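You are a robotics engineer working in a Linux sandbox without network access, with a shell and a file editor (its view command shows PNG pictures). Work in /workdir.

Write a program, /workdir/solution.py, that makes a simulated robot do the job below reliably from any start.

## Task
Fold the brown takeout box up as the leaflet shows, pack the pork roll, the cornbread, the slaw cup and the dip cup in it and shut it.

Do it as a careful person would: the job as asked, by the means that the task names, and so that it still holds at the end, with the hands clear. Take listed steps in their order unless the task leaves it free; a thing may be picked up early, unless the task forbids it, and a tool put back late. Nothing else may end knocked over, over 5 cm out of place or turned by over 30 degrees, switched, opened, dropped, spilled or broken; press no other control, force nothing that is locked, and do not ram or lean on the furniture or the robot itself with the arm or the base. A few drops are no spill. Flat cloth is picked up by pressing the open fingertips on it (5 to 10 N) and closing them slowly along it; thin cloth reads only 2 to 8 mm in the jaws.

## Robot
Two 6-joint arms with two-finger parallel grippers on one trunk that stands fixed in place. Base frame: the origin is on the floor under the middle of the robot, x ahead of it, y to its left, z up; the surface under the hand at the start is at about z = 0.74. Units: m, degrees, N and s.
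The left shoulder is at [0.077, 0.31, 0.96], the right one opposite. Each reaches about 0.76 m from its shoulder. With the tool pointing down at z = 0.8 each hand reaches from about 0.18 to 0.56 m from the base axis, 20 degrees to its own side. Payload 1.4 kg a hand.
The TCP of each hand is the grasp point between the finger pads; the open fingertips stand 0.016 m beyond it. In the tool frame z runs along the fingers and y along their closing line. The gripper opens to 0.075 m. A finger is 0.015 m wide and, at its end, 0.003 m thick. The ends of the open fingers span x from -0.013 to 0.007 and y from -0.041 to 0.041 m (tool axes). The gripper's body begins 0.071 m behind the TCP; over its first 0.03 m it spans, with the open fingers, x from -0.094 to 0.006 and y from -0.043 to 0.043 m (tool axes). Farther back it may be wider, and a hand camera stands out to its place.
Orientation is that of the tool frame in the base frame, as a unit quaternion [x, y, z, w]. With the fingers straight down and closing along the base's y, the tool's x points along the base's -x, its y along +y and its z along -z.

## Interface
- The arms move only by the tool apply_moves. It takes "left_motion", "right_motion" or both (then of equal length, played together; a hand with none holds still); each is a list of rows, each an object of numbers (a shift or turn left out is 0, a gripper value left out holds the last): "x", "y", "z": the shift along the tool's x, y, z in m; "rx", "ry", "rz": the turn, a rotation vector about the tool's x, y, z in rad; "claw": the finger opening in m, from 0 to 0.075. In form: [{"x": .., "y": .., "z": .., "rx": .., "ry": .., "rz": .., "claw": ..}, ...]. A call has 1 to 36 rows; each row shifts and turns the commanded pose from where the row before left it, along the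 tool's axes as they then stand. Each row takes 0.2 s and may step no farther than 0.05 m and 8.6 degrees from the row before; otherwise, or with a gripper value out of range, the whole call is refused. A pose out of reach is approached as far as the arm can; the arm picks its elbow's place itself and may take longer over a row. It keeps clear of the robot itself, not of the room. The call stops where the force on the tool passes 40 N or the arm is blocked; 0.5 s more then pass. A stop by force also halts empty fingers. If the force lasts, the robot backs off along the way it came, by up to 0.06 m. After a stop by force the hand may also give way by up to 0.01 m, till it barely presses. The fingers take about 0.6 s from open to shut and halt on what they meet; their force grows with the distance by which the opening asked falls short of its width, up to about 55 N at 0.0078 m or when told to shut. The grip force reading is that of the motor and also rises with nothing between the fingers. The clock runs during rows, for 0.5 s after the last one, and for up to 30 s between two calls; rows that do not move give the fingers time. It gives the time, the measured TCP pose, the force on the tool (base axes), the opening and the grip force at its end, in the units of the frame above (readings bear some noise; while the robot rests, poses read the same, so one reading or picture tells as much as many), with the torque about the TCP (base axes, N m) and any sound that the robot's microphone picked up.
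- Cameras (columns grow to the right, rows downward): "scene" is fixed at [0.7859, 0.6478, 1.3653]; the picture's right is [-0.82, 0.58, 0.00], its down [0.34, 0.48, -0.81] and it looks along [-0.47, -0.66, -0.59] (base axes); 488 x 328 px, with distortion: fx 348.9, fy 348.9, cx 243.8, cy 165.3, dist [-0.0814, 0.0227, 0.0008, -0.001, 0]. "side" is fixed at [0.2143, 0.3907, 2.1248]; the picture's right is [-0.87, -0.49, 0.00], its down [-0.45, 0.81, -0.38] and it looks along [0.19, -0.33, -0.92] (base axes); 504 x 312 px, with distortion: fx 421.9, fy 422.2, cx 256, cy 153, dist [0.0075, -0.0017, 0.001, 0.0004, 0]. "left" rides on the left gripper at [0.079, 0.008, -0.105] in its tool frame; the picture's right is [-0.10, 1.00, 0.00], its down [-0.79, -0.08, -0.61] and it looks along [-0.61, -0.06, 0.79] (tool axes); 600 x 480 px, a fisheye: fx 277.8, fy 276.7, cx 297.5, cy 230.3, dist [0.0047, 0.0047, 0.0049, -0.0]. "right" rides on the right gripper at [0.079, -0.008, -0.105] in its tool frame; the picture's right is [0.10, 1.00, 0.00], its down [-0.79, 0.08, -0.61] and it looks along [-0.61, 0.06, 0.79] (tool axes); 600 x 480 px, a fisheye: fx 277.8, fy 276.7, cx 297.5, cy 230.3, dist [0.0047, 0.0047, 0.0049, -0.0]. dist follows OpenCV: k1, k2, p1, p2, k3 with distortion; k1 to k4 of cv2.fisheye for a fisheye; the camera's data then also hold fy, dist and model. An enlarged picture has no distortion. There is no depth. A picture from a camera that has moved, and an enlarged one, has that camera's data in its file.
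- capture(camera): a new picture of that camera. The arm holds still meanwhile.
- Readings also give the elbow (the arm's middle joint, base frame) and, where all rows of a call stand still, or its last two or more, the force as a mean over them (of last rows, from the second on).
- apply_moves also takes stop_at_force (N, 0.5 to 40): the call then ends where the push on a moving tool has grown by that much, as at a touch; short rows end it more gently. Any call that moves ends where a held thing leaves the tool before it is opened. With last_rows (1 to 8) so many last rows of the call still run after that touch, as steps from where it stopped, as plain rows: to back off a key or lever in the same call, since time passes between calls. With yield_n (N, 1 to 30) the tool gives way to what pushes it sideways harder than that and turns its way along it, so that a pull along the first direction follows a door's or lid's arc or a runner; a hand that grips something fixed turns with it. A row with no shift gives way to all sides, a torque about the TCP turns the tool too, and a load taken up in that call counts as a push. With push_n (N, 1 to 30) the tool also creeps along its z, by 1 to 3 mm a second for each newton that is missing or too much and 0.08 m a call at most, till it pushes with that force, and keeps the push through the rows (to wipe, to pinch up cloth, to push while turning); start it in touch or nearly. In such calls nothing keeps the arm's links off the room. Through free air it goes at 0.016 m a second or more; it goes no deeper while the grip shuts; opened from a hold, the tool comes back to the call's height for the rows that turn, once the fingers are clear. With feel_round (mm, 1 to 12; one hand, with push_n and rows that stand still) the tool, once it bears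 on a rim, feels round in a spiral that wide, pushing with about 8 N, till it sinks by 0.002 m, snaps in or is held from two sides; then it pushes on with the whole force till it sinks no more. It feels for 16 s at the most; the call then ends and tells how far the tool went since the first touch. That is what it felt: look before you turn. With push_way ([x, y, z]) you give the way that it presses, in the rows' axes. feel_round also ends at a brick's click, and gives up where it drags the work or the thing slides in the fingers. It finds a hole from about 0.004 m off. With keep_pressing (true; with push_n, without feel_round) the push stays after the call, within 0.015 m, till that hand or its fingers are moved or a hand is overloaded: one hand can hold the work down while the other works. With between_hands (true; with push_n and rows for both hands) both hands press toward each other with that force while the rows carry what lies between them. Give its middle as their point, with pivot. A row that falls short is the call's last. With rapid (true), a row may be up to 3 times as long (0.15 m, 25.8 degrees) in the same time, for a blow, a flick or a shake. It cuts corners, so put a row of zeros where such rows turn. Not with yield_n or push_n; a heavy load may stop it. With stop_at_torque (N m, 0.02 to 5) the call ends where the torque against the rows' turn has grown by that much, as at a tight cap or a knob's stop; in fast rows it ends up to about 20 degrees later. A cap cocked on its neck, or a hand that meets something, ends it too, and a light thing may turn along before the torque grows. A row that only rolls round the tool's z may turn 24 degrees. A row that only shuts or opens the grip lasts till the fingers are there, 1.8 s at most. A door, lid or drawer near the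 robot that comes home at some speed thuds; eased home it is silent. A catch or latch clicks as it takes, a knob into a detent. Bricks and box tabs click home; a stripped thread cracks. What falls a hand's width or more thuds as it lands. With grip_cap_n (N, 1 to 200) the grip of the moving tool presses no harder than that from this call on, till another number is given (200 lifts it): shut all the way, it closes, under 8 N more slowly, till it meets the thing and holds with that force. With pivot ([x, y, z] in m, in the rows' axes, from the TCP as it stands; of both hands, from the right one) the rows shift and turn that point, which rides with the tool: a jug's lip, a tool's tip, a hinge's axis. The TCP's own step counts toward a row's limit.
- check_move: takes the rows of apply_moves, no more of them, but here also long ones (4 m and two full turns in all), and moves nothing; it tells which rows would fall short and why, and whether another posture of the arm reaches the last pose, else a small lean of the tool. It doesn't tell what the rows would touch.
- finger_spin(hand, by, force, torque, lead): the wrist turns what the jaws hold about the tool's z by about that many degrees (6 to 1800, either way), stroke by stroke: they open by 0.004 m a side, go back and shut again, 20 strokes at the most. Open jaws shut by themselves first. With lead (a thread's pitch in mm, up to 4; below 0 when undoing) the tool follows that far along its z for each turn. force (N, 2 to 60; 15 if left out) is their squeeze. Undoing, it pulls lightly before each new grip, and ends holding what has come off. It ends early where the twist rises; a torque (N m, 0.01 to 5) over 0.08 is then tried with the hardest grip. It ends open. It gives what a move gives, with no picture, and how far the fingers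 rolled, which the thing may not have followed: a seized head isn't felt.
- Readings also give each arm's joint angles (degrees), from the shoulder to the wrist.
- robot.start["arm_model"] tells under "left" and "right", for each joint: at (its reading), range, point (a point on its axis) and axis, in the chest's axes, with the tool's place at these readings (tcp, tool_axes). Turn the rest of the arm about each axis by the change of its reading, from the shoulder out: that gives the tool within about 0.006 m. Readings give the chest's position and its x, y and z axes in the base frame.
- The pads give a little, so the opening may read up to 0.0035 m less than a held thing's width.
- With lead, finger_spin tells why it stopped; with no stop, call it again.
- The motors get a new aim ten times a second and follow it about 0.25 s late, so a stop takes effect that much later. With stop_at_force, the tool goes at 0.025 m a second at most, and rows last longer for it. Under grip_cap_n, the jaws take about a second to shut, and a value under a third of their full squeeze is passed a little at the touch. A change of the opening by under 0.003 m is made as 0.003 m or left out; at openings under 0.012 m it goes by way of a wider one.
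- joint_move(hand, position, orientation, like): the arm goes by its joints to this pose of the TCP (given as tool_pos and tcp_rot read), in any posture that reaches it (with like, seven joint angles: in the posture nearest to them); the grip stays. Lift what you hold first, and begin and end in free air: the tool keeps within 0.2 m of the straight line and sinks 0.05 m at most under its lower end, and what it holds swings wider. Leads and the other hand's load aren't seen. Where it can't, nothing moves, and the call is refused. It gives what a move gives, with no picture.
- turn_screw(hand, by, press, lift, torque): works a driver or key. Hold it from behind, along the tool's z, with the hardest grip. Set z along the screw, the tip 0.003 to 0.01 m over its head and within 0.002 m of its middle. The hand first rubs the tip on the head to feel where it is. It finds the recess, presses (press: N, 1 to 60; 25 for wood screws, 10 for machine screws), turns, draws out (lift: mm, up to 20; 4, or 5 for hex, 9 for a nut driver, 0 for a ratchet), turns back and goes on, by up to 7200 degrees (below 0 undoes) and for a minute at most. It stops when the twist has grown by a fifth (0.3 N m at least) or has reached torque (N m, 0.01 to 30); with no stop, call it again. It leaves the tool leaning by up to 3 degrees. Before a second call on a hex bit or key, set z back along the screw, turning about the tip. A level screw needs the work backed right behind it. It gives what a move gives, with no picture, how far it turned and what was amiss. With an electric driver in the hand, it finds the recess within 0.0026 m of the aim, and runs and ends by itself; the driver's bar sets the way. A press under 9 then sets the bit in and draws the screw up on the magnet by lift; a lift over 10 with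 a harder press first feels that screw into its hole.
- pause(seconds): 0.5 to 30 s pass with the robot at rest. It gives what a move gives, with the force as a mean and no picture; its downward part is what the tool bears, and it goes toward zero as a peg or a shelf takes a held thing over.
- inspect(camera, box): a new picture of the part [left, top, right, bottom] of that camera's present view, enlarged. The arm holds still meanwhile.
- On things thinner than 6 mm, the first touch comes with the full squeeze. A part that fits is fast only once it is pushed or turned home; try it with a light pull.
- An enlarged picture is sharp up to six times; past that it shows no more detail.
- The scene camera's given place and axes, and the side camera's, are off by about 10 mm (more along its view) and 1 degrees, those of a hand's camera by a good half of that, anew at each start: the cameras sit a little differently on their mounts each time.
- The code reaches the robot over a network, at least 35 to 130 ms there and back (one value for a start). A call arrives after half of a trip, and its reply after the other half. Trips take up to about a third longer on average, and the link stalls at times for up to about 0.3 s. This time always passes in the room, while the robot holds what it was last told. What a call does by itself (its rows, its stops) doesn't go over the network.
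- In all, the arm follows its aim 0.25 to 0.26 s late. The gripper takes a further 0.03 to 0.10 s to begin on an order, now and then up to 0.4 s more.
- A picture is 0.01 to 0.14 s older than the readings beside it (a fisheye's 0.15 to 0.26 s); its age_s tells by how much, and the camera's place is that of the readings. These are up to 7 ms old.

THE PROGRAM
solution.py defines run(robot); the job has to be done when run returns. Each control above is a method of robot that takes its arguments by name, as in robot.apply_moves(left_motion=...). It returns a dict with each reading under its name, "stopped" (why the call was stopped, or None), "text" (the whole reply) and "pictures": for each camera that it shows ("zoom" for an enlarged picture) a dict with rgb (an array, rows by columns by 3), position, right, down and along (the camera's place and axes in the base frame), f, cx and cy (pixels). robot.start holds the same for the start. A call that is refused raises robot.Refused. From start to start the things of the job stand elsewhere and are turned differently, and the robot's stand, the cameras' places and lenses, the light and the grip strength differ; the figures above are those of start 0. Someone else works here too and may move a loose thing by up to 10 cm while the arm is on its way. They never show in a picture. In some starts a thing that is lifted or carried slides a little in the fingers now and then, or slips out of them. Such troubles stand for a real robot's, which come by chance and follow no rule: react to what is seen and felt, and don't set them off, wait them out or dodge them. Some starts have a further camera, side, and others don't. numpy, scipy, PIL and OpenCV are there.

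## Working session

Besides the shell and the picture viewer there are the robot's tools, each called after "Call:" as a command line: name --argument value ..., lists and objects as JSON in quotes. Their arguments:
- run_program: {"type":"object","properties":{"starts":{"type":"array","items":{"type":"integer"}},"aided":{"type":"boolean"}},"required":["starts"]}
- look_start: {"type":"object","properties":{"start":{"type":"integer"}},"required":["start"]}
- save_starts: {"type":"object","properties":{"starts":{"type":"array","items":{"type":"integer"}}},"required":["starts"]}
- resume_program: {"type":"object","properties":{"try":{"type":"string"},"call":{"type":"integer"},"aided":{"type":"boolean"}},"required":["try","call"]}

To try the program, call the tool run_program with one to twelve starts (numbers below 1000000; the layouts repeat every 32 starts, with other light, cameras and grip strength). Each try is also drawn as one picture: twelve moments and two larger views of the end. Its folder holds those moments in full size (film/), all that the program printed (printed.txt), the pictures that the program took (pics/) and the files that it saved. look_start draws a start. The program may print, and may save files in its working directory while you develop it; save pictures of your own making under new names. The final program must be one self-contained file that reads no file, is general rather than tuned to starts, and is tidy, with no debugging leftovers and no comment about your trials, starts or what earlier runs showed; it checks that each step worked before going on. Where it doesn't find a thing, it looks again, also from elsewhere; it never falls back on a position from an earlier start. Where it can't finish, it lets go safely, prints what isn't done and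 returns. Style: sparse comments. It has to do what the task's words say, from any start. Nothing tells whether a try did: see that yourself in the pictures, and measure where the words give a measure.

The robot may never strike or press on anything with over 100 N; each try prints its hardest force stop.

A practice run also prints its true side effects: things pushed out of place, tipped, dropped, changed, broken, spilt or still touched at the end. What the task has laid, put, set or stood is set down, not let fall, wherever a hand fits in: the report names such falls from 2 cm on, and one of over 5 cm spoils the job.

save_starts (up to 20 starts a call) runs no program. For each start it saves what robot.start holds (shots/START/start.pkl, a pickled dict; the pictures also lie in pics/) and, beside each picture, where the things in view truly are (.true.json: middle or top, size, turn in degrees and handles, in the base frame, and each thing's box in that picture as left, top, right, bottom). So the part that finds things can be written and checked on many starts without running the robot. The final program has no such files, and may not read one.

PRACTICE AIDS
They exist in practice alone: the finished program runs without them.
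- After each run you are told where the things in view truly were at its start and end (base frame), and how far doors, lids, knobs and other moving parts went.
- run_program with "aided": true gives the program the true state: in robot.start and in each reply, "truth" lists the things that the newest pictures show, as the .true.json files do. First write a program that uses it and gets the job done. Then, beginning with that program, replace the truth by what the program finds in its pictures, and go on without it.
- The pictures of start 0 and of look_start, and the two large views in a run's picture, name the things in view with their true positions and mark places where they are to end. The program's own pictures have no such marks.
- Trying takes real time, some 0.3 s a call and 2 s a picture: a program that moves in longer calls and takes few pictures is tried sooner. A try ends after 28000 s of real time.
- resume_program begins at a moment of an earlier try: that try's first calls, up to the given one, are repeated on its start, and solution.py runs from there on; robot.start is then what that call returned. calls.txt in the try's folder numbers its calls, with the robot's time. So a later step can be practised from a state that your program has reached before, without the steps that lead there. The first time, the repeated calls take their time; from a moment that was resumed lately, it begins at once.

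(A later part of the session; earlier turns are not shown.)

```bash
cd /workdir; cat dev/core.py dev/model.py dev/dbg.py; cat mk.sh res.sh
```

```text
import time

import cv2
import numpy as np
from scipy.optimize import least_squares
from scipy.spatial.transform import Rotation as Rot

TABLE = 0.74
CARD = 0.003
UP = np.array([0.0, 0.0, 1.0])
ZERO = np.zeros(3)
TIP = np.array([0.0, 0.0, 0.016])
WRIST = np.array([0.0447, 0.0, 0.182])
UPPER, FORE, HAND = 0.264, 0.2522, 0.074
GAINS = np.array([80.0, 80, 80, 10, 10, 10])
LIMITS = np.array([[-148, -88, 2, -88, -88, -118], [173, 118, 175, 88, 88, 118]])
SIDE = {'left': 1, 'right': -1}


def vec(*v):
    return np.array(v, float)


def norm(v):
    return np.linalg.norm(v, axis=-1)


def unit(v):
    v = np.asarray(v, float)
    return v / np.maximum(norm(v), 1e-12)[..., None]


def expm(v):
    return cv2.Rodrigues(np.asarray(v, float))[0]


def logm(R):
    return Rot.from_matrix(R).as_rotvec()


def sind(a):
    return np.sin(np.radians(a))


def cosd(a):
    return np.cos(np.radians(a))


def about(k, a):
    R = np.zeros(np.shape(a) + (3, 3))
    i, j = (k + 1) % 3, (k + 2) % 3
    R[..., k, k] = 1
    R[..., i, i] = R[..., j, j] = cosd(a)
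    R[..., j, i] = sind(a)
    R[..., i, j] = -R[..., j, i]
    return R


def rx(a):
    return about(0, a)


def ry(a):
    return about(1, a)


def rz(a):
    return about(2, a)


def hor(az):
    return rz(az)[..., 0]


def lean(az, tilt):
    """Direction that is tilted from straight down toward the azimuth."""
    return (rz(az) @ ry(180 - np.asarray(tilt)))[..., 2]


def frame(z, x):
    """Tool axes from the fingers' direction and the camera's side."""
    z = unit(z)
    y = unit(np.cross(z, x))
    return np.stack([np.cross(y, z), y, z + 0 * y], -1)


def azimuth(v):
    return np.degrees(np.arctan2(v[..., 1], v[..., 0]))


def wrap(a):
    return (a + 180) % 360 - 180


def shoulder(name):
    return vec(0.06, 0.3 * SIDE[name], 0.96)


def ik(name, tip, R):
    """Joint angles for fingertip poses, and the reach left over."""
    w = tip - R @ WRIST - shoulder(name)
    a = azimuth(w)
    L = rz(-a) @ R
    yaw = np.degrees(np.arcsin(np.clip(L[..., 1, 2], -1, 1)))
    pitch = np.degrees(np.arctan2(L[..., 0, 2], L[..., 2, 2])) % 360
    r = norm(w[..., :2]) - 0.02 - HAND * sind(pitch)
    h = w[..., 2] - HAND * cosd(pitch)
    d = np.hypot(r, h)
    el = np.arccos(np.clip((d * d - UPPER ** 2 - FORE ** 2) / (2 * UPPER * FORE), -1, 1))
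    sh = np.degrees(np.arctan2(r, h) - np.arctan2(FORE * np.sin(el), UPPER + FORE * np.cos(el)))
    el = np.degrees(el) + 13.76
    roll = azimuth((rx(yaw) @ ry(-pitch) @ L)[..., 0])
    return np.stack([a, sh, el, pitch - sh - el, yaw, roll], -1), UPPER + FORE - d


def links(name, q):
    """Shoulder, elbow, wrist joints and fingertip, and the tool's axes."""
    a, sh, el, bend, yaw, roll = np.moveaxis(q, -1, 0)
    A = rz(a)
    pts = [shoulder(name) + A[..., 0] * 0.02]
    for length, angle in ((UPPER, sh), (FORE, sh + el - 13.76), (HAND, sh + el + bend)):
        pts.append(pts[-1] + (A @ ry(angle))[..., 2] * length)
    R = A @ ry(sh + el + bend) @ rx(-yaw) @ rz(roll)
    return pts + [pts[-1] + R @ WRIST], R


def fk(name, q):
    pts, R = links(name, q)
    return pts[-1], R


def jacobian(name, q):
    """Fingertip shift and turn for each joint's turn."""
    pts, R = links(name, q)
    A = rz(q[0])
    axes = [UP, A[:, 1], A[:, 1], A[:, 1], -A @ ry(q[1] + q[2] + q[3])[:, 0], R[:, 2]]
    points = [shoulder(name), *pts[:4], pts[3]]
    return np.array([np.r_[np.cross(a, pts[4] - p), a] for a, p in zip(axes, points)]).T


def leeway(name, tip, R):
    """Degrees to the nearest joint limit, with the reach counted alike."""
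    q, reach = ik(name, tip, R)
    return np.minimum(np.minimum(q - LIMITS[0], LIMITS[1] - q).min(-1), reach * 600)


def mirrored(points):
    return [(-x, y) for x, y in points[::-1]]


def both_halves(points):
    return points + mirrored(points)


def make_panels():
    """Parent, hinge point, way out from the hinge and outline of each panel on the flat blank."""
    ear = [(104.8, 88.3), (152.5, 88.3), (152.5, 128), (142.3, 147.7), (104.8, 147.7)]
    wing = [(97, 150.7), (106, 152.4), (115, 158.7), (124, 169), (133, 182.7), (141.5, 200.4), (141.5, 293), (97, 310)]
    side = [(101.6, -88.8), (154.4, -88.8), (154.4, 88.8), (101.6, 88.8)]
    table = {
        'base': (None, (0, 0), (0, 1), both_halves([(101.6, -91.5), (101.6, 91.8)])),
        'front': ('base', (0, -91.5), (0, -1), both_halves([(102.6, -144.6), (102.6, -91.5)])),
        'top': ('front', (0, -144.6), (0, -1), both_halves([(99, -151.3), (99, -144.6)])),
        'inner': ('top', (0, -151.3), (0, -1), both_halves([(95.9, -202), (98.7, -151.3)])),
        'back': ('base', (0, 91.8), (0, 1), both_halves([(101.1, 91.8), (101.1, 144.7)])),
        'lid': ('back', (0, 144.7), (0, 1), both_halves([(97.2, 144.7), (97.2, 317.6)])),
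        'flap': ('lid', (0, 317.6), (0, 1), both_halves([(91.5, 317.6), (80, 362)])),
    }
    for name, s, turn in (('near', 1, list), ('far', -1, mirrored)):
        table[name] = 'base', (s * 101.6, 0), (s, 0), turn(side)
        table[name + ' back ear'] = name, (s * 128.6, 88.3), (0, 1), turn(ear)
        table[name + ' front ear'] = name, (s * 128.6, -88.3), (0, -1), turn([(x, -y) for x, y in ear[::-1]])
        table[name + ' wing'] = 'lid', (s * 97, 230), (s, 0), turn(wing)
    return {name: (parent, vec(*hinge, 0) / 1000, vec(*out, 0), np.c_[outline, np.zeros(len(outline))] / 1000)
            for name, (parent, hinge, out, outline) in table.items()}


PANELS = make_panels()


class Box:
    def __init__(self, x, y, yaw, angles=None):
        self.set(x, y, yaw)
        self.angles = dict.fromkeys(PANELS, 0.0) | (angles or {})

    def set(self, x, y, yaw):
        self.c, self.yaw, self.R = vec(x, y, TABLE), yaw, rz(yaw)

    def w(self, *p):
        return self.c + self.R @ np.array(p, float).ravel()

    def b(self, p):
        return (p - self.c) @ self.R

    def bent(self, angles):
        return Box(*self.c[:2], self.yaw, self.angles | angles)

    def place(self, name):
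        """Turn and shift that carry the panel from the flat blank to where it is."""
        parent, hinge, out, _ = PANELS[name]
        if parent is None:
            return self.R, self.c + UP * CARD / 2
        R, t = self.place(parent)
        turned = R @ expm(np.cross(out, UP) * np.radians(self.angles[name]))
        return turned, t + (R - turned) @ hinge

    def hinge(self, name):
        """Middle of the hinge, and the panel's axes: out from the hinge, along it, off the inner face."""
        R, t = self.place(name)
        _, hinge, out, _ = PANELS[name]
        return t + R @ hinge, R @ np.stack([out, np.cross(UP, out), UP], 1)

    def slabs(self, skip=()):
        out = []
        for name, (_, _, _, outline) in PANELS.items():
            if name not in skip:
                R, t = self.place(name)
                low, high = outline.min(0), outline.max(0)
                out.append((t + R @ (low + high) / 2, R, (high - low + UP * CARD) / 2))
        return out


def hand_balls(width):
    """Balls that fill the hand, in the tool's axes from the fingertip; the tips come first."""
    balls = []
    for depth, count in ((2, 2), (8, 3), (15, 3), (23, 4), (32, 4), (43, 4), (55, 4), (68, 4)):
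        r = max(1.5, np.interp(depth, (0, 28, 68), (2, 6.5, 23.5)) / 2)
        for x in np.linspace(6 - r, -7 - 0.93 * depth + r, count):
            balls += [(x, s * (width * 500 + r), -depth, r) for s in (1, -1)]
    balls += [(x, y, -88, 15) for x in (-8, -32, -56, -80) for y in (-30, 0, 30)]
    balls += [(-45, 0, -125, 32), (-45, 0, -160, 32), (85, 0, -130, 24)] + [(x, 0, -132, 8) for x in (5, 25, 45)]
    return np.array(balls) / 1000


def arm_balls(name, tip, R, width):
    balls = hand_balls(width)
    centres = [tip[..., None, :] + balls[:, :3] @ np.swapaxes(R, -1, -2)]
    pts = links(name, ik(name, tip, R)[0])[0]
    spots = ((2, 1, 0.055), (2, 0.5, 0.04), (2, 0, 0.045), (1, 0.8, 0.035), (1, 0.6, 0.035), (1, 0.4, 0.04), (1, 0.2, 0.045), (1, 0, 0.05))
    centres += [(pts[i] + f * (pts[i + 1] - pts[i]))[..., None, :] for i, f, _ in spots]
    return np.concatenate(centres, -2), np.r_[balls[:, 3], [r for _, _, r in spots]]


def slab_gap(centres, radii, slabs):
    gap = np.full(centres.shape[:-2], 1.0)
    for middle, R, half in slabs:
        d = np.abs((centres - middle) @ R) - half
        gap = np.minimum(gap, (norm(np.maximum(d, 0)) + np.minimum(d.max(-1), 0) - radii).min(-1))
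    return gap


def ball_gap(centres, radii, others, other_radii):
    flat = centres.reshape(-1, 3)
    square = (flat ** 2).sum(1)[:, None] + (others ** 2).sum(1) - 2 * flat @ others.T
    gap = (np.sqrt(np.maximum(square, 0)) - other_radii).min(1)
    return (gap.reshape(centres.shape[:-1]) - radii).min(-1)


def jut(R, way, width=0.0):
    """How far the chisel-shaped tips stand out that way from the point between them."""
    d = way @ R
    return np.maximum(0.006 * d[..., 0], -0.007 * d[..., 0]) + (width / 2 + 0.002) * np.abs(d[..., 1])


def lowest(R, width=0.0):
    return jut(R, -UP, width)


TRUNK = [(vec(0.03, 0, 0.89), np.eye(3), vec(0.11, 0.42, 0.035))]
import pickle
np.set_printoptions(suppress=True,linewidth=200,precision=1)
LOG=open('log.txt','w')
def log(*a): print(*a,file=LOG,flush=True)
def notes(r): return ' | '.join(l for l in r['text'].split('\n') if not l.startswith(('t:','left_','right_','left joints','right joints','chest','stops so far')))[:260]
SHORT={'back wall':'bw','right back ear':'rbe','right side':'rs','left back ear':'lbe','lid':'lid','left side':'ls','right lid wing':'rw','front wall':'fw','left lid wing':'lw','right front ear':'rfe','wall top':'top','inner wall':'iw','left front ear':'lfe','lid flap':'flap'}
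def truth(r):
    o={}
    for t in r.get('truth',[]):
        if t['name']=='brown takeout box': o['box']=t
        elif 'now' in t: o[SHORT[t['name'][18:]]]=t['now']
    return o
def tstr(r):
    o=truth(r); b=o.pop('box',None)
    return (f"[{b['centre'][0]*1000:.0f} {b['centre'][1]*1000:.0f} {b['centre'][2]*1000:.0f} {b['yaw']:.0f} t{b['tilt']}] " if b else '')+' '.join(f'{k}={v:.0f}' for k,v in sorted(o.items()) if abs(v)>0.6)
def save_state(arms,box,name,extra=None):
    pickle.dump(dict(arms={a.name:{k:v for k,v in a.__dict__.items() if k not in('robot','last')} for a in arms},box=(*box.c[:2],box.yaw,box.angles),extra=extra,v=2),open(name+'.pkl','wb'))
def load_state(robot,f):
    d=pickle.load(open(f,'rb')); arms=[]
    for n in ('left','right'):
        a=Arm.__new__(Arm); a.__dict__.update(d['arms'][n]); a.robot=robot; a.last=robot.start; a.__dict__.setdefault('bias',np.zeros(6)); a.__dict__.setdefault('goal',a.aim); arms.append(a)
        if 'v' not in d: a.cal[18]-=0.0055
    load_state.extra=d['extra']
    return arms[0],arms[1],Box(*d['box'])
def show(tag,a,B):
    rec(a); p,R=a.true(a.raw); W=a.push
    f=lambda v,k=1,d=0:'('+' '.join(f'{x*k:.{d}f}' for x in v)+')'
    log(tag,'tip',f(B.b(p),1000,1),'err',f((p-a.goal[0])@B.R,1000),f(np.degrees(logm(R@a.goal[1].T))@B.R),'push',f(W@B.R,1,1),'|F|',round(np.linalg.norm(a.force)),'w',round(a.width*1000,1),a.last.get(a.name+'_finger_force'),tstr(a.last))
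REC=[]
def rec(a):
    r=a.last; n=a.name
    REC.append((n,a.cmd,a.raw,r[n+'_wrist_force'],r[n+'_wrist_torque'],r.get(n+'_joint angles')))
    pickle.dump(REC,open('rec.pkl','wb'))

LONG={'bw':'back','rbe':'near back ear','rs':'near','lbe':'far back ear','lid':'lid','ls':'far','rw':'near wing','fw':'front','lw':'far wing','rfe':'near front ear','top':'top','iw':'inner','lfe':'far front ear','flap':'flap'}
class Track:
    def __init__(s,robot,B,off): s.robot,s.B,s.off=robot,B,np.array(off)
    def take(s,r):
        t=truth(r); b=t.pop('box',None)
        if b: s.B.set(b['centre'][0]+s.off[0],b['centre'][1]+s.off[1],b['yaw']+s.off[2])
        s.B.angles.update({LONG[k]:v for k,v in t.items()}); return tstr(r)
    def look(s,cam='side'):
        r=s.robot.capture(camera=cam); log('LOOK',s.take(r))
def st(tag,p,a):
    c,Q=a.true(a.raw); w=a.width; s=np.sign(Q[:,1]@p.M[:,0]); d=Q[:,1]*s*(w/2+0.001)
    O=p.foot+p.M@vec(p.behind,0,-0.003); c=c+Q[:,0]*(0.005 if Q[2,0]<0 else -0.006)
    f=lambda v:'(%.1f %.1f %.1f)'%tuple((v-O)@p.M*1000)
    log(tag,'A',f(c-d),'B',f(c+d),'phi %.1f'%np.degrees(np.arcsin(unit(d)[2])),'w %.1f'%(w*1e3),'F',(a.force@p.M).round(0),tstr(a.last))
#!/bin/bash
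cat dev/core.py dev/model.py dev/dbg.py dev/vis.py dev/cal.py dev/act.py dev/front.py - > solution.py
#!/bin/bash
D=$(./last.sh); echo $D last call: $(tail -1 $D/calls.txt | cut -c1-30); sed 's/  */ /g' $D/log.txt; python3 mont.py m.png ${1:-4} ${2:-0.7} $(ls $D/pics/*.png | grep -v /000 | tail -n +${3:-2})
```

```bash
cd /workdir; cat dev/cal.py dev/vis.py
```

```text
CAL_SIGMA = np.array([1, 1.5, 2, 4, 3, 3] + [0.012] * 3 + [0.008] * 3 + [0.008, 0.008, 0.012] + [0.02] * 3 + [0.002, 0.001, 0.002] + [1.5, 1.5, 3, 3])


FRICTION = vec(0.28, 0.62, 0.46, 0.35, 0.35, 0.43)


class Arm:
    point = np.zeros(3)
    going = np.zeros(6)

    def __init__(self, robot, name):
        self.robot, self.name = robot, name
        self.cal = np.zeros(len(CAL_SIGMA))
        self.read(robot.start)
        self.cmd = self.raw
        self.claw = self.width
        p, R = campose(robot.start['pictures'][name])
        self.mount = self.raw[1].T @ (p - self.raw[0]), self.raw[1].T @ R
        self.views, self.tips = [], []
        self.bias, self.goal = np.zeros(6), self.raw

    def read(self, r):
        n = self.name
        if n + '_tool_pos' in r:
            R = Rot.from_quat(r[n + '_tcp_rot']).as_matrix()
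            self.raw = np.array(r[n + '_tool_pos']) + R @ TIP, R
            self.force = np.array(r[n + '_wrist_force'])
            self.width = r[n + '_gripper_width']
            self.last = r

    def offsets(self, q, cal):
        pts, R = links(self.name, q)
        mass = pts[4] - R @ vec(0.04, 0, 0.13)
        out = hor(q[0])
        arm = [(mass - p) @ out for p in pts[:3]] + [(mass - pts[3]) @ np.cross(UP, out)]
        return cal[:6] + np.r_[0, cal[21:25] * arm / 0.3, 0]

    def from_joints(self, q, cal):
        p, R = fk(self.name, q + self.offsets(q, cal))
        B, s = expm(cal[9:12]), shoulder(self.name)
        return s + B @ (p + R @ cal[18:21] - s) + cal[6:9], B @ R

    def true(self, pose):
        p, R = self.from_joints(ik(self.name, *pose)[0], self.cal)
        return p + R @ self.point, R

    def reading(self, tip, R):
        cal = self.cal
        B, s = expm(cal[9:12]), shoulder(self.name)
        tip, R = tip - R @ self.point, B.T @ R
        q = ik(self.name, s + B.T @ (tip - cal[6:9] - s) - R @ cal[18:21], R)[0]
        return fk(self.name, q - self.offsets(q - cal[:6], cal))

    def lens(self, cal):
        p, R = self.mount
        return p + R @ cal[12:15] - cal[18:21], R @ expm(cal[15:18])

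    def joints_of(self, pic):
        p, R = campose(pic)
        R = R @ self.mount[1].T
        return ik(self.name, p - R @ self.mount[0], R)[0]

    def camera(self, q, cal=None):
        cal = self.cal if cal is None else cal
        p, R = self.from_joints(q, cal)
        cp, cR = self.lens(cal)
        return p + R @ cp, R @ cR

    def tip_pixel(self, pic, y, cal, back=0.0):
        cp, cR = self.lens(cal)
        return project(pic, (vec(0.0055, y, -back) - cp) @ cR)

    @property
    def pos(self):
        return self.true(self.raw)[0]

    @property
    def aim(self):
        return self.true(self.cmd)

    @property
    def push(self):
        """Force that the soft joints put on the fingertip."""
        q = ik(self.name, *self.raw)[0]
        lag = wrap(ik(self.name, *self.cmd)[0] - q) - self.bias
        weight = vec(1, 1, 1, 4, 4, 4)
        J = jacobian(self.name, q)
        J = J[:3].T + np.cross(J[3:].T, self.raw[1] @ self.point)
        return np.linalg.lstsq(J * weight[:, None], GAINS * np.radians(lag) * weight, rcond=None)[0]

    def joints(self, tip, R):
        return ik(self.name, *self.reading(np.asarray(tip, float), R))[0]

    def target(self, tip, R, force=(0, 0, 0), torque=(0, 0, 0), going=0):
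        q = self.joints(tip, R)
        return fk(self.name, q + self.bias + going * FRICTION + np.degrees(jacobian(self.name, q).T @ np.r_[force, torque + np.cross(R @ self.point, force)] / GAINS))

    def rows(self, way, step, turn, counts=None):
        """Rows through waypoints (tip, axes[, force, torque, claw, least rows]); None keeps the last."""
        rows, self.counts = [], []
        p, R = self.cmd
        q, going = self.joints(*self.goal), self.going
        for k, point in enumerate(way):
            tip, axes, force, torque, claw, least = tuple(point) + (None, None, ZERO, ZERO, None, 1)[len(point):]
            q, before = self.joints(tip, axes), q
            going = np.clip(going + wrap(q - before) / 0.25, -1, 1)
            p1, R1 = self.target(tip, axes, force, torque, going)
            p0, R0, rv = p, R, logm(R.T @ R1)
            shift = norm(p1 - R1 @ TIP - p0 + R0 @ TIP)
            n = max(least, int(np.ceil(max(shift / step, np.degrees(norm(rv)) / turn))))
            n = n if counts is None else counts[k]
            self.counts.append(n)
            for i in range(1, n + 1):
                pn, Rn = p0 + (p1 - p0) * i / n, R0 @ expm(rv * i / n)
                d = R.T @ (pn - Rn @ TIP - p + R @ TIP)
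                rows.append(dict(zip(('x', 'y', 'z', 'rx', 'ry', 'rz'), map(float, np.r_[d, rv / n]))))
                p, R = pn, Rn
            if claw is not None:
                rows[-n]['claw'] = self.claw = float(claw)
        self.next_going = going
        return rows, (p, R)

    def send(self, rows, **kw):
        self.short = False
        for i in range(0, len(rows), 36):
            r = self.robot.apply_moves(**{self.name + '_motion': rows[i:i + 36]}, **kw)
            self.read(r)
            if notes(r): log('NOTE', self.name, notes(r))
            self.short = bool(r['stopped']) or 'out of reach' in r['text']
            if self.short:
                self.cmd = self.raw
                return False
        return True

    def bearable(self, point):
        """The share of a waypoint's load under which the tool still counts as following."""
        tip, R, force, torque = point[:4]
        lag = norm(self.target(tip, R, force, torque)[0] - self.target(tip, R)[0])
        return min(1.0, 0.09 / max(lag, 1e-6))

    def path(self, way, step=0.03, turn=7.5, claw=None, hold=0, **kw):
        rows, end = self.rows(way, step, turn)
        rows += [{} for _ in range(hold)]
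        if claw is not None:
            rows[0]['claw'] = self.claw = float(claw)
        self.goal, self.going = way[-1][:2], self.next_going
        if self.send(rows, **kw):
            self.cmd = end
        return not self.short

    def grip(self, claw, cap=200, hold=2):
        self.claw = float(claw)
        return self.send([{'claw': self.claw}] + [{} for _ in range(hold)], grip_cap_n=cap)

    def go(self, tip, R=None, force=(0, 0, 0), torque=(0, 0, 0), **kw):
        return self.path([(tip, self.goal[1] if R is None else R, force, torque)], **kw)

    def by(self, d, **kw):
        return self.go(self.goal[0] + d, **kw)

    def settle(self, n=3, tol=0.0015):
        for _ in range(n):
            p, R = self.true(self.raw)
            if np.linalg.norm(self.goal[0] - p) < tol and np.linalg.norm(logm(self.goal[1] @ R.T)) < 0.015:
                break
            error = wrap(self.joints(*self.goal) - ik(self.name, *self.raw)[0])
            back = (error * self.going < 0) & (np.abs(error) > 0.1)
            self.bias = np.clip(self.bias + 0.9 * error * ~back, -2, 2)
            self.going = np.where(back, np.sign(error), self.going)
            self.go(*self.goal)


def together(a, way_a, b, way_b, step=0.03, turn=7.5, **kw):
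    """Both hands pass their waypoints at the same moments."""
    pairs = (a, way_a), (b, way_b)
    for arm, way in pairs:
        arm.rows(way, step, turn)
    counts = np.maximum(a.counts, b.counts)
    (rows_a, end_a), (rows_b, end_b) = (arm.rows(way, step, turn, counts) for arm, way in pairs)
    a.goal, b.goal, a.going, b.going = way_a[-1][:2], way_b[-1][:2], a.next_going, b.next_going
    for i in range(0, len(rows_a), 36):
        r = a.robot.apply_moves(**{a.name + '_motion': rows_a[i:i + 36], b.name + '_motion': rows_b[i:i + 36]}, **kw)
        a.read(r)
        b.read(r)
        if notes(r): log('NOTE', notes(r))
        a.short = b.short = bool(r['stopped']) or 'out of reach' in r['text']
        if a.short:
            a.cmd, b.cmd = a.raw, b.raw
            return False
    a.cmd, b.cmd = end_a, end_b
    return True


def take_view(arm, box, dbg=None):
    pic = arm.robot.capture(camera=arm.name)['pictures'][arm.name]
    q = arm.joints_of(pic)
    p, R = arm.camera(q)
    t, Rc, n, rms = fit_flat(pic, box.b(p), box.R.T @ R, dbg=dbg)
    if n >= 70:
        arm.views.append((q, t, Rc))
    if arm.width > 0.07:
        for y in (arm.width / 2 + 0.0013, -arm.width / 2 - 0.0013):
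            g = arm.tip_pixel(pic, y, arm.cal)
            uv = fingertip(pic, g, g - arm.tip_pixel(pic, y, arm.cal, 0.01))
            if uv is not None:
                arm.tips.append((y, uv))
    arm.pic = {k: v for k, v in pic.items() if k != 'rgb'}
    return n


def calibrate(arms, box):
    n = len(CAL_SIGMA)
    start = vec(*box.c[:2], box.yaw)

    def residuals(x):
        b = Box(*(start + x[:3] * [0.02, 0.02, 3]))
        out = [x]
        for i, arm in enumerate(arms):
            cal = x[3 + i * n:3 + (i + 1) * n] * CAL_SIGMA
            tip = -arm.mount[0] @ arm.mount[1]
            for q, t, Rc in arm.views:
                p, R = arm.camera(q, cal)
                out += [(p + R @ tip - b.w(t + Rc @ tip)) / 0.0008, logm(R @ (b.R @ Rc).T) / 0.004]
            for s in (1, -1):
                seen = [(y, *uv) for y, uv in arm.tips if y * s > 0]
                if seen:
                    y, u, v = np.median(seen, 0)
                    out.append((arm.tip_pixel(arm.pic, y, cal) - [u, v]) / 0.3)
        return np.concatenate(out)

    x = least_squares(residuals, np.r_[0, 0, 0, np.concatenate([a.cal / CAL_SIGMA for a in arms])], max_nfev=6).x
    fit = least_squares(residuals, x, loss='soft_l1', f_scale=2, max_nfev=8)
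    box.set(*(start + fit.x[:3] * [0.02, 0.02, 3]))
    for i, arm in enumerate(arms):
        arm.cal = fit.x[3 + i * n:3 + (i + 1) * n] * CAL_SIGMA
    return np.sqrt(np.mean(fit.fun[len(x):] ** 2))
def project(c,Q):
    x,y,z=Q[...,0],Q[...,1],Q[...,2]; d=c.get('dist')
    if c.get('model')=='fisheye':
        r=np.hypot(x,y); th=np.arctan2(r,z); t2=th*th
        s=th*(1+t2*(d[0]+t2*(d[1]+t2*(d[2]+t2*d[3]))))/np.maximum(r,1e-9)
        u,v=x*s,y*s
    else:
        z=np.maximum(z,1e-4); u,v=x/z,y/z
        if d is not None:
            r2=np.minimum(u*u+v*v,2); k=1+r2*(d[0]+r2*(d[1]+r2*d[4]))
            u,v=u*k+2*d[2]*u*v+d[3]*(r2+2*u*u), v*k+d[2]*(r2+2*v*v)+2*d[3]*u*v
    return np.stack([c['cx']+c['f']*u, c['cy']+c.get('fy',c['f'])*v],-1)
def campose(c):
    U,_,V=np.linalg.svd(np.array([c['right'],c['down'],c['along']],float).T); return np.array(c['position'],float),U@V
HALF=np.array([(0,-202),(39.6,-202),(41.5,-205),(72.5,-205),(74.4,-202),(95.9,-202),(99,-145.5),(102.6,-145.5),(104.8,-147.7),(142.3,-147.7),(152.5,-128),(152.5,-88.8),(154.4,-88.8),(154.4,88.8),(152.5,88.8),(152.5,128),(142.3,147.7),(104.8,147.7),(97.2,150.7),(106,152.4),(115,158.7),(124,169),(133,182.7),(141.5,200.4),(141.5,293.3),(97.2,310.2),(97.2,317.6),(91.5,317.6),(80,362),(0,362)])/1000
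OUTLINE=np.r_[HALF,HALF[-2:0:-1]*[-1,1]]
def outline_points(gap=0.005):
    P,N=[],[]
    for a,b in zip(OUTLINE,np.roll(OUTLINE,-1,0)):
        l=np.linalg.norm(b-a)
        if l<0.011: continue
        n=max(1,int((l-0.006)/gap)); d=(b-a)/l
        for t in np.linspace(0.004,l-0.004,n) if n>1 else [l/2]:
            P.append([*(a+d*t),0.003]); N.append([d[1],-d[0],0])
    return np.array(P),np.array(N)
def cardness(rgb):
    f=cv2.GaussianBlur(rgb.astype(np.float32),(0,0),0.8)
    return np.sqrt(np.maximum(f[...,0]-0.75*f[...,2],0)+4)
def sample(img,uv):
    s=uv.shape[:-1]; uv=uv.astype(np.float32).reshape(-1,s[-1] if len(s)>1 else 1,2)
    return cv2.remap(img,uv[...,0],uv[...,1],cv2.INTER_LINEAR,borderMode=cv2.BORDER_REPLICATE).reshape(s)
def fit_flat(c,t,R,reach=(30,20,12,8,5,3,3),dbg=None):
    """t,R: camera pose in box frame"""
    P0,N=outline_points(); img=cardness(c['rgb']); H,W=img.shape; R0,t0=R,t
    for w in reach:
        P=P0.copy(); P[((t-P)*N).sum(1)>0,2]=0.0003
        f=lambda t,R,P=P: project(c,(P-t)@R)
        uv=f(t,R); T=project(c,(P+np.cross([0,0,1],N)*1e-3-t)@R)-uv; n=np.c_[T[:,1],-T[:,0]]; n/=np.linalg.norm(n,axis=1)[:,None]
        n*=np.sign(((project(c,(P+N*1e-3-t)@R)-uv)*n).sum(1))[:,None]
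        s=np.arange(-w-1.5,w+1.51,0.5); prof=sample(img,uv[:,None]+n[:,None]*s[None,:,None])
        g=prof[:,:-6]-prof[:,6:]; k=np.argmax(g*(1-0.3*np.abs(s[3:-3])/w),1).clip(1,g.shape[1]-2); i=np.arange(len(k))
        a,b,d=g[i,k-1],g[i,k],g[i,k+1]; off=s[3:-3][k]+0.5*np.clip(0.5*(a-d)/np.minimum(a-2*b+d,-1e-6),-1,1)
        ok=(uv[:,0]>4)&(uv[:,0]<W-5)&(uv[:,1]>4)&(uv[:,1]<H-5)&(b>1.3)
        if c.get('model')=='fisheye': ok&=np.hypot(uv[:,0]-c['cx'],uv[:,1]-c['cy'])<300
        J=np.stack([((f(t+e*1e-4,R)-uv)*n).sum(1)/1e-4 for e in np.eye(3)]+[((f(t,Rot.from_rotvec(e*1e-4).as_matrix()@R)-uv)*n).sum(1)/1e-4 for e in np.eye(3)],1)
        x=np.zeros(6); lam=np.diag([1/0.02**2]*3+[1/0.08**2]*3)*max(1,w*w/4); cur=np.r_[t-t0,Rot.from_matrix(R@R0.T).as_rotvec()]
        for sc in (w,w/2,w/4,w/6,w/6):
            e=off-J@x; wt=ok/(1+(e/max(sc,0.6))**2)**2
            x=np.linalg.solve(J.T@(J*wt[:,None])+lam,J.T@(wt*off)-lam@cur)
        t=t+x[:3]; R=Rot.from_rotvec(x[3:]).as_matrix()@R
    good=ok&(np.abs(e)<1.2)
    if dbg is not None:
        im=c['rgb'].copy()
        for p,g in zip(f(t,R),good): cv2.circle(im,(int(p[0]*8),int(p[1]*8)),8,(0,255,0) if g else (255,0,0),-1,shift=3)
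        dbg.append(im)
    return t,R,good.sum(),np.sqrt(np.mean(e[good]**2))
def fingertip(c,guess,up):
    """apex of a dark finger over card, in pixels"""
    k=4; r=26; up=unit(up); side=np.array([-up[1],up[0]])
    a,b=np.meshgrid(np.arange(-r*k,r*k+1)/k,np.arange(-r*k,r*k+1)/k)
    uv=guess+a[...,None]*side-b[...,None]*up
    red=sample(c['rgb'][...,0].astype(np.float32),uv); card=sample(cardness(c['rgb']),uv)
    lo,hi=np.percentile(red,2),np.percentile(red,60)
    if hi<lo+50: return None
    n,lab,st,_=cv2.connectedComponentsWithStats((red<(lo+hi)/2).astype(np.uint8))
    if n<2: return None
    j=1+np.argmax(st[1:,4]); m=lab==j; top=st[j,1]
    if top<5*k or top>(2*r-10)*k or not m[-1].any(): return None
    xs=np.nonzero(m[top:top+3*k])[1]; x=xs.mean()
    if not 7*k<x<(2*r-7)*k or m[top+8*k].sum()>19*k: return None
    x=int(x); ring=card[top-4*k:top+8*k,x-7*k:x+7*k][~cv2.dilate(m.astype(np.uint8),np.ones((4*k+1,4*k+1)))[top-4*k:top+8*k,x-7*k:x+7*k].astype(bool)]
    if ring.min()<0.8*np.median(ring) or np.median(ring)<4.5: return None
    return guess+(xs.mean()/k-r)*side-(top/k-r)*up
```

```bash
cd /workdir; cat dev/act.py dev/front.py; sed -n '/^def run/,$p' runs/041_start17/solution.py
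```

```text
def park(a):
    a.bias *= 0
    travel(a, vec(0.25, 0.42 * SIDE[a.name], 0.93), frame(lean(0, 10), hor(180)))


def travel(a, tip, R, z=0.88, claw=None):
    a.bias *= 0
    p0, R0 = a.aim
    up = vec(*p0[:2], max(p0[2], z)); over = vec(*tip[:2], max(tip[2], z))
    q0, q1 = ik(a.name, up, R0)[0], ik(a.name, over, R)[0]
    if min(leeway(a.name, up, R0), leeway(a.name, over, R)) < 3 and z > 0.83:
        return travel(a, tip, R, z - 0.015, claw)
    way = [(up, R0)]; n = max(1, int(np.abs(q1 - q0).max() / 15))
    for i in range(1, n + 1):
        way.append((up + (over - up) * i / n, fk(a.name, q0 + (q1 - q0) * i / n)[1]))
    return a.path(way + [(tip, R)], claw=claw, step=0.04, turn=8.3)


def postures(name, tip, tilts=(0, 10, 20, 30, 40, 50), step=20):
    """Tool axes all round, as seen from the shoulder."""
    az = azimuth(tip - shoulder(name))
    grid = np.array([(a, t, r) for t in tilts for a in (np.arange(-180, 180, 360 / max(1, round(t * 0.6)))) for r in range(-180, 180, step)], float)
    return rz(az + grid[:, 0]) @ ry(-grid[:, 1]) @ rz(grid[:, 2] - grid[:, 0]) @ np.diag([-1.0, 1, -1])


def coarse(centres, radii):
    keep = (radii > 0.0045) | (np.arange(len(radii)) == 0)
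    return centres[..., keep, :], radii[keep]


def rate(name, Rs, steps, width=0.0, things=(), other=None, free=18):
    """Room and leeway of each posture along steps of (tip, box, panels that the fingers may touch)."""
    lee = np.min([leeway(name, np.broadcast_to(tip, Rs.shape[:-1]), Rs) for tip, _, _ in steps], 0)
    ok = lee > 4
    room, apart = np.full(len(Rs), -1.0), np.full(len(Rs), -1.0)
    room[ok] = apart[ok] = 1
    for tip, box, touched in steps:
        ok &= room > -0.002
        if not ok.any():
            break
        C, r = arm_balls(name, np.broadcast_to(tip, Rs.shape[:-1])[ok], Rs[ok], width)
        flat = [n for n in PANELS if abs(box.place(n)[0][2, 2]) > 0.999 and box.hinge(n)[0][2] < TABLE + 0.004]
        gap = np.min([slab_gap(C, r, box.slabs(flat + list(touched)) + list(things)),
                      slab_gap(C[:, 56:], r[56:], box.slabs([n for n in PANELS if n not in touched])),
                      (C[:, 32:, 2] - r[32:]).min(1) - TABLE - CARD,
                      slab_gap(C, r, TRUNK) - 0.0], 0)
        room[ok] = np.minimum(room[ok], gap)
        if other is not None:
            apart[ok] = np.minimum(apart[ok], ball_gap(*coarse(C, r), *other))
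    return lee, room, apart


def swept(name, R, tips, width=0.0):
    C, r = coarse(*arm_balls(name, np.array(tips), np.broadcast_to(R, (len(tips), 3, 3)), width))
    return C.reshape(-1, 3), np.tile(r, len(tips))


def merit(lee, room, apart):
    return np.minimum(np.minimum(lee / 15, room / 0.015), apart / 0.04)


def give(name, tip, R):
    """How far the tool's aim must sink for each newton of downward push."""
    pts, R = links(name, ik(name, tip, R)[0])
    out = unit((pts[3] - shoulder(name)) * [1, 1, 0])
    arms = [((tip - p) * out).sum(-1) for p in pts[:3]] + [((tip - pts[3]) * np.cross(UP, out)).sum(-1)]
    return sum(a ** 2 / k for a, k in zip(arms, GAINS[1:5]))


def plan_pin(name, spots, boxes, things, other):
    best = None
    for spot in spots:
        Rs = postures(name, spot, step=30)
        tips = spot + UP * lowest(Rs)[:, None]
        lee, room, apart = rate(name, Rs, [(tips, b, ()) for b in boxes], 0, things, other)
        score = np.minimum(merit(lee, room, apart), 1) - 50 * give(name, tips, Rs)
        i = np.argmax(score)
        if best is None or score[i] > best[0]:
            best = score[i], tips[i], Rs[i], (lee[i], room[i] * 1000, apart[i] * 1000)
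    return best


def pin(a, tip, R, N=25, side=(0, 0, 0)):
    travel(a, tip - R[:, 2] * 0.03, R, claw=0)
    a.go(tip + UP * 0.006); a.settle()
    N = next(n for n in np.arange(N, 3, -0.5) if norm(a.target(tip, R, -UP * n + side)[0] - a.target(tip, R)[0]) < 0.085)
    log('pin force', N)
    a.load = N
    a.go(tip - UP * 0.002, step=0.004)
    a.path([(tip, R, -UP * 4), (tip, R, -UP * N + side)], step=0.02)


def unpin(a):
    tip, R = a.goal
    a.path([(tip, R, -UP * 3), (tip + UP * 0.01, R), (tip - R[:, 2] * 0.05, R)], step=0.02)


def desc(name, tip, R, B):
    return 'z', np.round(R[:, 2] @ B.R, 2).tolist(), 'x', np.round(R[:, 0] @ B.R, 2).tolist(), 'q', ik(name, tip, R)[0].round(0)


def foods(r):
    return [(np.array(t['centre']), rz(t['yaw']), np.array(t['size']) / 2) for t in r['truth'] if t['name'] in ('pork roll', 'cornbread', 'slaw cup', 'dip cup')]


WIDE = 0.075


def span(name):
    _, hinge, out, outline = PANELS[name]
    return ((outline - hinge) @ out).max()


class Pinch:
    """One finger stands inside the crease while the other takes the panel's edge and rolls it up."""

    def __init__(self, box, name, along, pitch, flip, top=34, behind=0.03):
        O, self.M = box.bent({name: 0}).hinge(name)
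        self.box, self.name, self.pitch, self.flip, self.top = box, name, pitch, flip, top
        self.angle, self.length = box.angles[name], span(name)
        self.behind = min(WIDE - 0.005 - self.length * cosd(self.angle), behind)
        self.foot = O + self.M @ vec(-self.behind, along, CARD / 2)

    def axes(self, roll):
        return self.M @ ry(-roll) @ rx(self.pitch) @ frame(-UP, vec(0, self.flip, 0))

    def point(self, roll, width, lift=0.0, down=0.0, inward=0.0, share=0.0, twist=0.0):
        R = self.axes(roll)
        across = self.M @ ry(-roll) @ vec(width / 2 + 0.001, 0, 0)
        corner = R[:, 0] * (0.005 if self.pitch * self.flip < 0 else -0.006) * min(1, abs(self.pitch) / 5)
        force = self.M @ vec(-inward, 0, -down)
        torque = np.cross(corner + across * (2 * share - 1), force) - self.M[:, 1] * twist
        return self.foot + UP * lift + across - corner, R, force, torque

    def width(self, start, roll):
        return max(0.016, start - roll * 0.0001 * (1 + self.angle / 12))

    def rate(self, hand, things):
        lee, room = 99, 1
        for roll, width, lift in ((-3, WIDE, 0.06), (-3, WIDE, 0), (self.top / 2, 0.06, 0), (self.top, 0.05, 0), (self.top, WIDE, 0)):
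            tip, R = self.point(roll, width, lift)[:2]
            a, b, _ = rate(hand, R[None], [(tip, self.box, (self.name,))], width, things)
            lee, room = min(lee, a[0]), min(room, b[0])
        return lee, room

    def run(self, a, start=-1.3, N=17, H=4, cap=8):
        """Returns 'lifted', or how it failed."""
        over = self.point(start, WIDE, 0.02 + self.length * sind(self.angle))[:2]
        if norm(over[0] - a.pos) > 0.07 or norm(logm(over[1] @ a.goal[1].T)) > 0.3:
            travel(a, *over, claw=WIDE)
        a.go(*self.point(start, WIDE, 0.007)[:2], claw=WIDE)
        a.settle()
        a.path([self.point(start, WIDE, -0.001)[:2] + (ZERO, ZERO, None, 2), self.point(start, WIDE, 0, 10) + (None, 2)])
        st('press', self, a)
        before = a.pos
        edge = self.behind + self.length * cosd(self.angle)
        a.path([self.point(start, edge, 0, 10, 1.5) + (edge - 0.011, 1), self.point(start, edge, 0, 10, 1.5) + (None, 2)], grip_cap_n=4)
        st('close', self, a)
        w, result = a.width, 'lifted'
        if a.short:
            result = 'stopped'
        elif w < edge - 0.008:
            result = 'high' if (a.pos - before) @ self.M[:, 0] < 0 else 'low'
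        else:
            k = a.bearable(self.point(9, w, 0, N, H, 0, 0.2))
            a.path([self.point(start + 0.7, w, 0, N, H) + (None, 2), self.point(2, w, 0, N, H, 0, 0.2) + (0, 2), self.point(9, self.width(w, 9), 0, N * k, H, 0, 0.2) + (None, 2)], grip_cap_n=cap)
            st('roll9', self, a)
            if a.short or a.width < w - 0.008 - self.angle * 0.0003:
                result = 'stopped' if a.short else 'high'
            else:
                w = a.width + 0.001
                way = [self.point(roll, self.width(w, roll), 0, N, H, 0, 0.2) for roll in np.linspace(14, self.top, 5)]
                a.path(way + way[-1:] + [self.point(self.top, WIDE, 0, N * 0.6) + (WIDE, 3), self.point(self.top / 2, WIDE, 0.01), self.point(0, WIDE, 0.06)])
                result = 'stopped' if a.short else result
        if result != 'lifted':
            p, R = a.true(a.raw)
            a.path([(p, R), (p - R[:, 2] * 0.008, R), (p - R[:, 2] * 0.012, R, ZERO, ZERO, WIDE, 3), self.point(0, WIDE, 0.06)])
        log(self.name, result, tstr(a.last))
        return result


def plan_pinch(hand, box, name, things, alongs=(0,), **kw):
    best = None
    for along in alongs:
        for flip in (1, -1):
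            for pitch in range(-40, 41, 10):
                p = Pinch(box, name, along, pitch, flip, **kw)
                lee, room = p.rate(hand, things)
                score = min(lee / 15, room / 0.012, 1) - abs(pitch) / 200
                if best is None or score > best[0]:
                    best = score, p, lee, room
    log('plan', name, 'score %.2f' % best[0], best[1].pitch, best[1].flip, 'lee %.0f room %.0f' % (best[2], best[3] * 1000))
    return best[1]


def finger_edges():
    depth = np.arange(0, 60, 2.0)
    half = np.interp(depth, (0, 28, 68), (2, 6.5, 23.5))
    return np.array([(x, s * h, -d) for d, h in zip(depth, half) for x in (6, -7 - 0.93 * d) for s in (1, -1)]) / 1000


EDGES = finger_edges()


def standoff(box, name, P, away, Rs):
    """How far from P the shut fingers must stand to just touch the panel's outer face."""
    O, M = box.hinge(name)
    _, hinge, out, outline = PANELS[name]
    along = (outline - hinge) @ np.cross(UP, out)
    K = np.linalg.inv(np.stack([M[:, 0], M[:, 1], away], 1))
    Q = (P - O + M[:, 2] * CARD / 2 + EDGES @ np.swapaxes(Rs, -1, -2)) @ K.T
    inside = (Q[..., 0] > 0) & (Q[..., 0] < span(name)) & (Q[..., 1] > along.min()) & (Q[..., 1] < along.max())
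    return np.where(inside, -Q[..., 2], -0.03).max(-1)


class Stroke:
    """Shut fingers push a panel's outer face through steps of (box, panel, radius, place along the hinge, force)."""

    def __init__(self, steps):
        self.steps = steps

    def contact(self, step, Rs):
        box, name, radius, along, _ = step
        O, M = box.hinge(name)
        P = O + M @ vec(radius, along, 0)
        away = unit(vec(*-M[:2, 2], max(-M[2, 2], 0)))
        d = standoff(box, name, P, away, Rs)
        lever = (d - standoff(box.bent({name: box.angles[name] + 12}), name, P, away, Rs)) / np.radians(12)
        return P + away * d[:, None], away, lever

    def plan(self, hand, things, other=None, count=1):
        O = self.steps[len(self.steps) // 2][0].hinge(self.steps[0][1])[0]
        Rs = postures(hand, O, tilts=(0, 10, 20, 30, 40), step=24)
        Rs = Rs[leeway(hand, np.broadcast_to(O + UP * 0.02, Rs.shape[:-1]), Rs) > 0]
        if not len(Rs):
            return []
        contacts = [self.contact(step, Rs) for step in self.steps]
        tips = [c[0] for c in contacts]
        first = tips[0] + contacts[0][1] * 0.012
        moves = [(first - Rs[..., 2] * 0.05, self.steps[0][0], ()), (first, *self.steps[0][:1], self.steps[0][1:2])]
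        moves += [(tip, step[0], step[1:2]) for tip, step in zip(tips, self.steps)]
        lee, room, apart = rate(hand, Rs, moves, 0, things, other)
        lever = np.min([c[2] / max(0.02, step[2]) for c, step in zip(contacts, self.steps)], 0)
        stand = np.max([norm(c[0] - step[0].hinge(step[1])[0] - step[0].hinge(step[1])[1] @ vec(step[2], step[3], 0)) for c, step in zip(contacts[1:], self.steps[1:])], 0)
        score = np.minimum(np.minimum(merit(lee, room, apart), lever / 0.7), 1) - stand * 8 + 0.1 * -Rs[:, 2, 2]
        out = []
        for i in np.argsort(-score):
            if all(np.trace(Rs[i].T @ R) < 2.5 for _, R, _, _ in out):
                out.append((score[i], Rs[i], [m[0][i] for m in moves], (lee[i], room[i] * 1000, apart[i] * 1000, lever[i] * 100, stand[i] * 1000)))
                if len(out) == count:
                    break
        return out

    def run(self, a, R, tips, h, most=7, calls=2):
        travel(a, tips[0], R, claw=0)
        spot, grip = h.goal
        anchor, counter = h.pos, np.zeros(3)
        a.go(tips[1])
        a.settle()
        a.go(tips[2], step=0.008)
        extra, drift = 0.0, np.zeros(3)
        todo = list(zip(tips[2:], self.steps))[1:]
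        groups = [todo[:1]] + [todo[i:i + calls] for i in range(1, len(todo), calls)] + [todo[-1:]]
        for group in groups:
            way, hold = [], []
            moved = (h.pos - anchor) * [1, 1, 0]
            counter -= moved * 60
            for tip, step in group:
                normal = step[0].hinge(step[1])[1][:, 2]
                push = unit(normal - 2 * self.contact(step, R[None])[1])
                force = push * np.clip(step[4] + extra, 0, most)
                way.append((tip + moved + drift, R, force, ZERO, None, 2))
                hold.append((spot, grip, counter - force * [1, 1, 0] - UP * h.load))
            together(a, way, h, hold, step=0.02)
            moved = (h.pos - anchor) * [1, 1, 0]
            behind = (tip + moved - a.pos) @ push
            log('  stroke', step[1], '%.0f' % step[0].angles[step[1]], 'f %.1f behind %.1f' % (step[4] + extra, behind * 1000), 'err', step[0].b(a.pos) * 1000 - step[0].b(tip) * 1000, 'pin', moved @ step[0].R * 1000, tstr(a.last))
            error = tip + moved - a.pos
            self.shift = moved
            drift = np.clip(drift + 0.6 * (error - push * behind), -0.015, 0.015)
            extra = np.clip(extra + behind * 120, -step[4], most - step[4])
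            if a.short:
                break
        return behind

    def leave(self, a, h, tips):
        R = a.goal[1]
        name = self.steps[0][1]
        rest = 0.5 * self.steps[-1][0].angles[name] - 8
        back = [tip for tip, step in zip(tips[2:], self.steps) if step[0].angles[name] > rest - 10][-2::-1]
        way = [(tip + self.shift, R) for tip in back]
        way.append((way[-1][0] - R[:, 2] * 0.05, R))
        together(a, way, h, [(*h.goal, -UP * h.load)] * len(way), step=0.02)


def plan_pair(strokes, spots, things, hands=('right', 'left')):
    best = None
    for hand in hands:
        holder = 'left' if hand == 'right' else 'right'
        options = sorted(((*o, s) for s in strokes for o in s.plan(hand, things, count=3)), key=lambda o: -o[0])[:4]
        for score, R, tips, info, stroke in options:
            if best and score < best[0]:
                break
            boxes = [s[0] for s in stroke.steps]
            p = plan_pin(holder, spots, [boxes[0], boxes[len(boxes) // 2], boxes[-1]], things, swept(hand, R, tips))
            total = min(score, p[0] + 0.25)
            if best is None or total > best[0]:
                best = total, hand, stroke, R, tips, p, info
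    total, hand, stroke, R, tips, p, info = best
    B = stroke.steps[0][0]
    log('pair %.2f' % total, hand, stroke.steps[0][1], np.round(info), *desc(hand, tips[2], R, B), '| pin %.2f' % p[0], B.b(p[1]) * 1000, np.round(p[3]), *desc('left' if hand == 'right' else 'right', *p[1:3], B))
    return best


def wall_stroke(B, name, along):
    angles = np.linspace(B.angles[name], 136, 8)
    return Stroke([(B.bent({name: a}), name, np.interp(a, (10, 45, 100, 125), (0.03, 0.036, 0.038, 0.042)), along, np.interp(a - angles[0], (0, 15, 100), (1, 2.5, 5))) for a in angles])


def ear_stroke(B, name, top=150):
    side = np.sign(B.hinge(name)[1][2, 1])
    wall = PANELS[name][0]
    angles = np.linspace(B.angles[name], top, 8)
    rest = B.angles[wall]
    return Stroke([(B.bent({name: a, wall: min(88, rest + np.interp(a, (angles[0], angles[1], 80, 130), (0, 8, 6, -2)))}), name, 0.042, -side * 0.004, np.interp(a, (0, 30, 150), (0.5, 1.2, 1.2))) for a in angles])


def do_stroke(A, T, strokes, spots, things, hands=('right', 'left'), pic=None, pause=0):
    t0 = time.time()
    total, hand, stroke, R, tips, p, info = plan_pair(strokes, spots, things, hands)
    log('t %.0f' % (time.time() - t0))
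    a, h = A[hand], A['left' if hand == 'right' else 'right']
    pin(h, p[1], p[2], 18)
    stroke.run(a, R, tips, h)
    if pause: a.robot.pause(seconds=pause)
    if pic: a.robot.capture(camera=pic)
    stroke.leave(a, h, tips); park(a); unpin(h); park(h); T.look()


CHAIN = ('front', 'top', 'inner')


class Rollover:
    """One finger carries the front wall up and the inner wall over; the other closes on the wall from outside."""

    def __init__(self, box, along, pitch, flip, under):
        self.box, self.along, self.pitch, self.flip = box, along, pitch, flip
        self.O, self.M = box.bent({'front': 0}).hinge('front')
        now = [box.angles[n] for n in CHAIN]
        self.steps = []
        for state, width, force, roll in ((now, 0, 1, under), ((12, 16, 6), 0, 2, under), ((32, 20, 9), 0, 2.5, under), ((56, 22, 10), 0, 2.5, under / 2), ((78, 22, 10), 0.03, 2.5, 0), ((94, 28, 16), 0.06, 3.5, 0),
                                          ((96, 40, 28), 0.06, 4.5, 0), ((96, 50, 40), 0.06, 5.5, 0), ((94, 60, 52), 0.056, 6, 0), ((92, 70, 62), 0.044, 6, 0), ((90, 78, 72), 0.030, 5, 0), ((90, 86, 82), 0.018, 4, 0), ((90, 90, 90), 0.008, 3, 0)):
            state = np.maximum(state, now)
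            b = box.bent(dict(zip(CHAIN, state)))
            H, N = b.hinge('inner')
            R = self.axes(roll)
            P = H + N @ vec(0.036 if sum(state) < 60 else 0.039, along, 0)
            away = unit(vec(*-N[:2, 2], max(-N[2, 2], 0)))
            if sum(state) < 170:
                tip = P + away * standoff(b, 'inner', P, away, R[None])[0] + R[:, 1] * np.sign(R[:, 1] @ self.M[:, 0]) * width / 2
            else:
                tip = P + away * CARD / 2 + UP * lowest(R) + self.M[:, 0] * width / 2
            push = unit(N[:, 2] - 2 * away) * force if sum(state) < 150 else -UP * force - self.M[:, 0] * 1
            self.steps.append((tip, R, push, width, b))

    def axes(self, roll):
        return self.M @ ry(-roll) @ rx(self.pitch) @ frame(-UP, vec(0, self.flip, 0))

    def rate(self, hand, things):
        lee, room = 99, 1
        for tip, R, _, width, b in self.steps[::2]:
            a, c, _ = rate(hand, R[None], [(tip, b, CHAIN)], width, things)
            lee, room = min(lee, a[0]), min(room, c[0])
        return lee, room

    def swept(self, hand, n=8):
        parts = [coarse(*arm_balls(hand, tip, R, width)) for tip, R, _, width, _ in self.steps[:n]]
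        return np.concatenate([p[0] for p in parts]), np.concatenate([p[1] for p in parts])


def plan_front(B, things, hands=('left', 'right')):
    options = []
    for hand in hands:
        for along in (-0.025, 0, 0.025):
            for flip in (1, -1):
                for pitch in range(-30, 31, 10):
                    for under in (-20, 0):
                        f = Rollover(B, along, pitch, flip, under)
                        lee, room = f.rate(hand, things)
                        options.append((min(lee / 15, room / 0.01, 1) - abs(pitch) / 200 - under / 200, hand, f, lee, room))
    options.sort(key=lambda o: -o[0])
    best = None
    for score, hand, f, lee, room in options[:8]:
        if best and best[0] > score: break
        p = plan_pin('left' if hand == 'right' else 'right', [B.w(x, y, CARD) for x in (-0.06, 0, 0.06) for y in (0.0, 0.03)], [f.steps[0][4], f.steps[7][4]], things, f.swept(hand, 13))
        log(hand, f.along, f.pitch, f.flip, '%.2f lee %.0f room %.0f pin %.2f' % (score, lee, room * 1000, p[0]), B.b(p[1]) * 1000, np.round(p[3]))
        if best is None or min(score, p[0] + 0.25) > best[0]:
            best = min(score, p[0] + 0.25), hand, f, p
    return best
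def run(robot):
    L,R,B=load_state(robot,'/workdir/runs/040_start17/s3.pkl'); A={'left':L,'right':R}
    things,off=load_state.extra; T=Track(robot,B,off); B.angles['far front ear']=80
    start=-2
    for k in range(4):
        p=plan_pinch('right',B,'inner',things,top=36)
        res=p.run(R,start); start+={'high':-0.9,'low':0.9}.get(res,0)
        T.take(R.last); park(R); T.look(); T.look('scene')
        if B.angles['inner']+B.angles['top']>10: break
    save_state([L,R],B,'s4',(things,T.off))
    t0=time.time(); total,hand,f,p=plan_front(B,things); log(time.time()-t0)
    a,h=A[hand],A['left' if hand=='right' else 'right']
    pin(h,p[1],p[2],18); spot,grip=h.goal
    tip,Rr=f.steps[0][:2]; first=tip+f.M[:,0]*0.008
    travel(a,first-Rr[:,2]*0.05,Rr,claw=0); a.go(first); a.settle(); a.go(tip,step=0.008)
    for k,(tip,Rr,push,width,b) in enumerate(f.steps[1:]):
        together(a,[(tip,Rr,push,ZERO,width,2)],h,[(spot,grip,-push*[1,1,0]-UP*h.load)],step=0.02,grip_cap_n=30)
        r=robot.capture(camera='side')
        log([b.angles[n] for n in CHAIN],'err',(a.pos-tip)@B.R*1000,'w %.0f'%(a.width*1000),tstr(r))
    a.grip(0,200); log('w',a.width,notes(a.last)); robot.capture(camera='scene')
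    p_,R_=a.true(a.raw); a.path([(p_,R_,ZERO,ZERO,0.03,3),(p_+UP*0.07,R_)]); park(a); unpin(h); park(h); T.look()
    save_state([L,R],B,'s5',(things,T.off))
```

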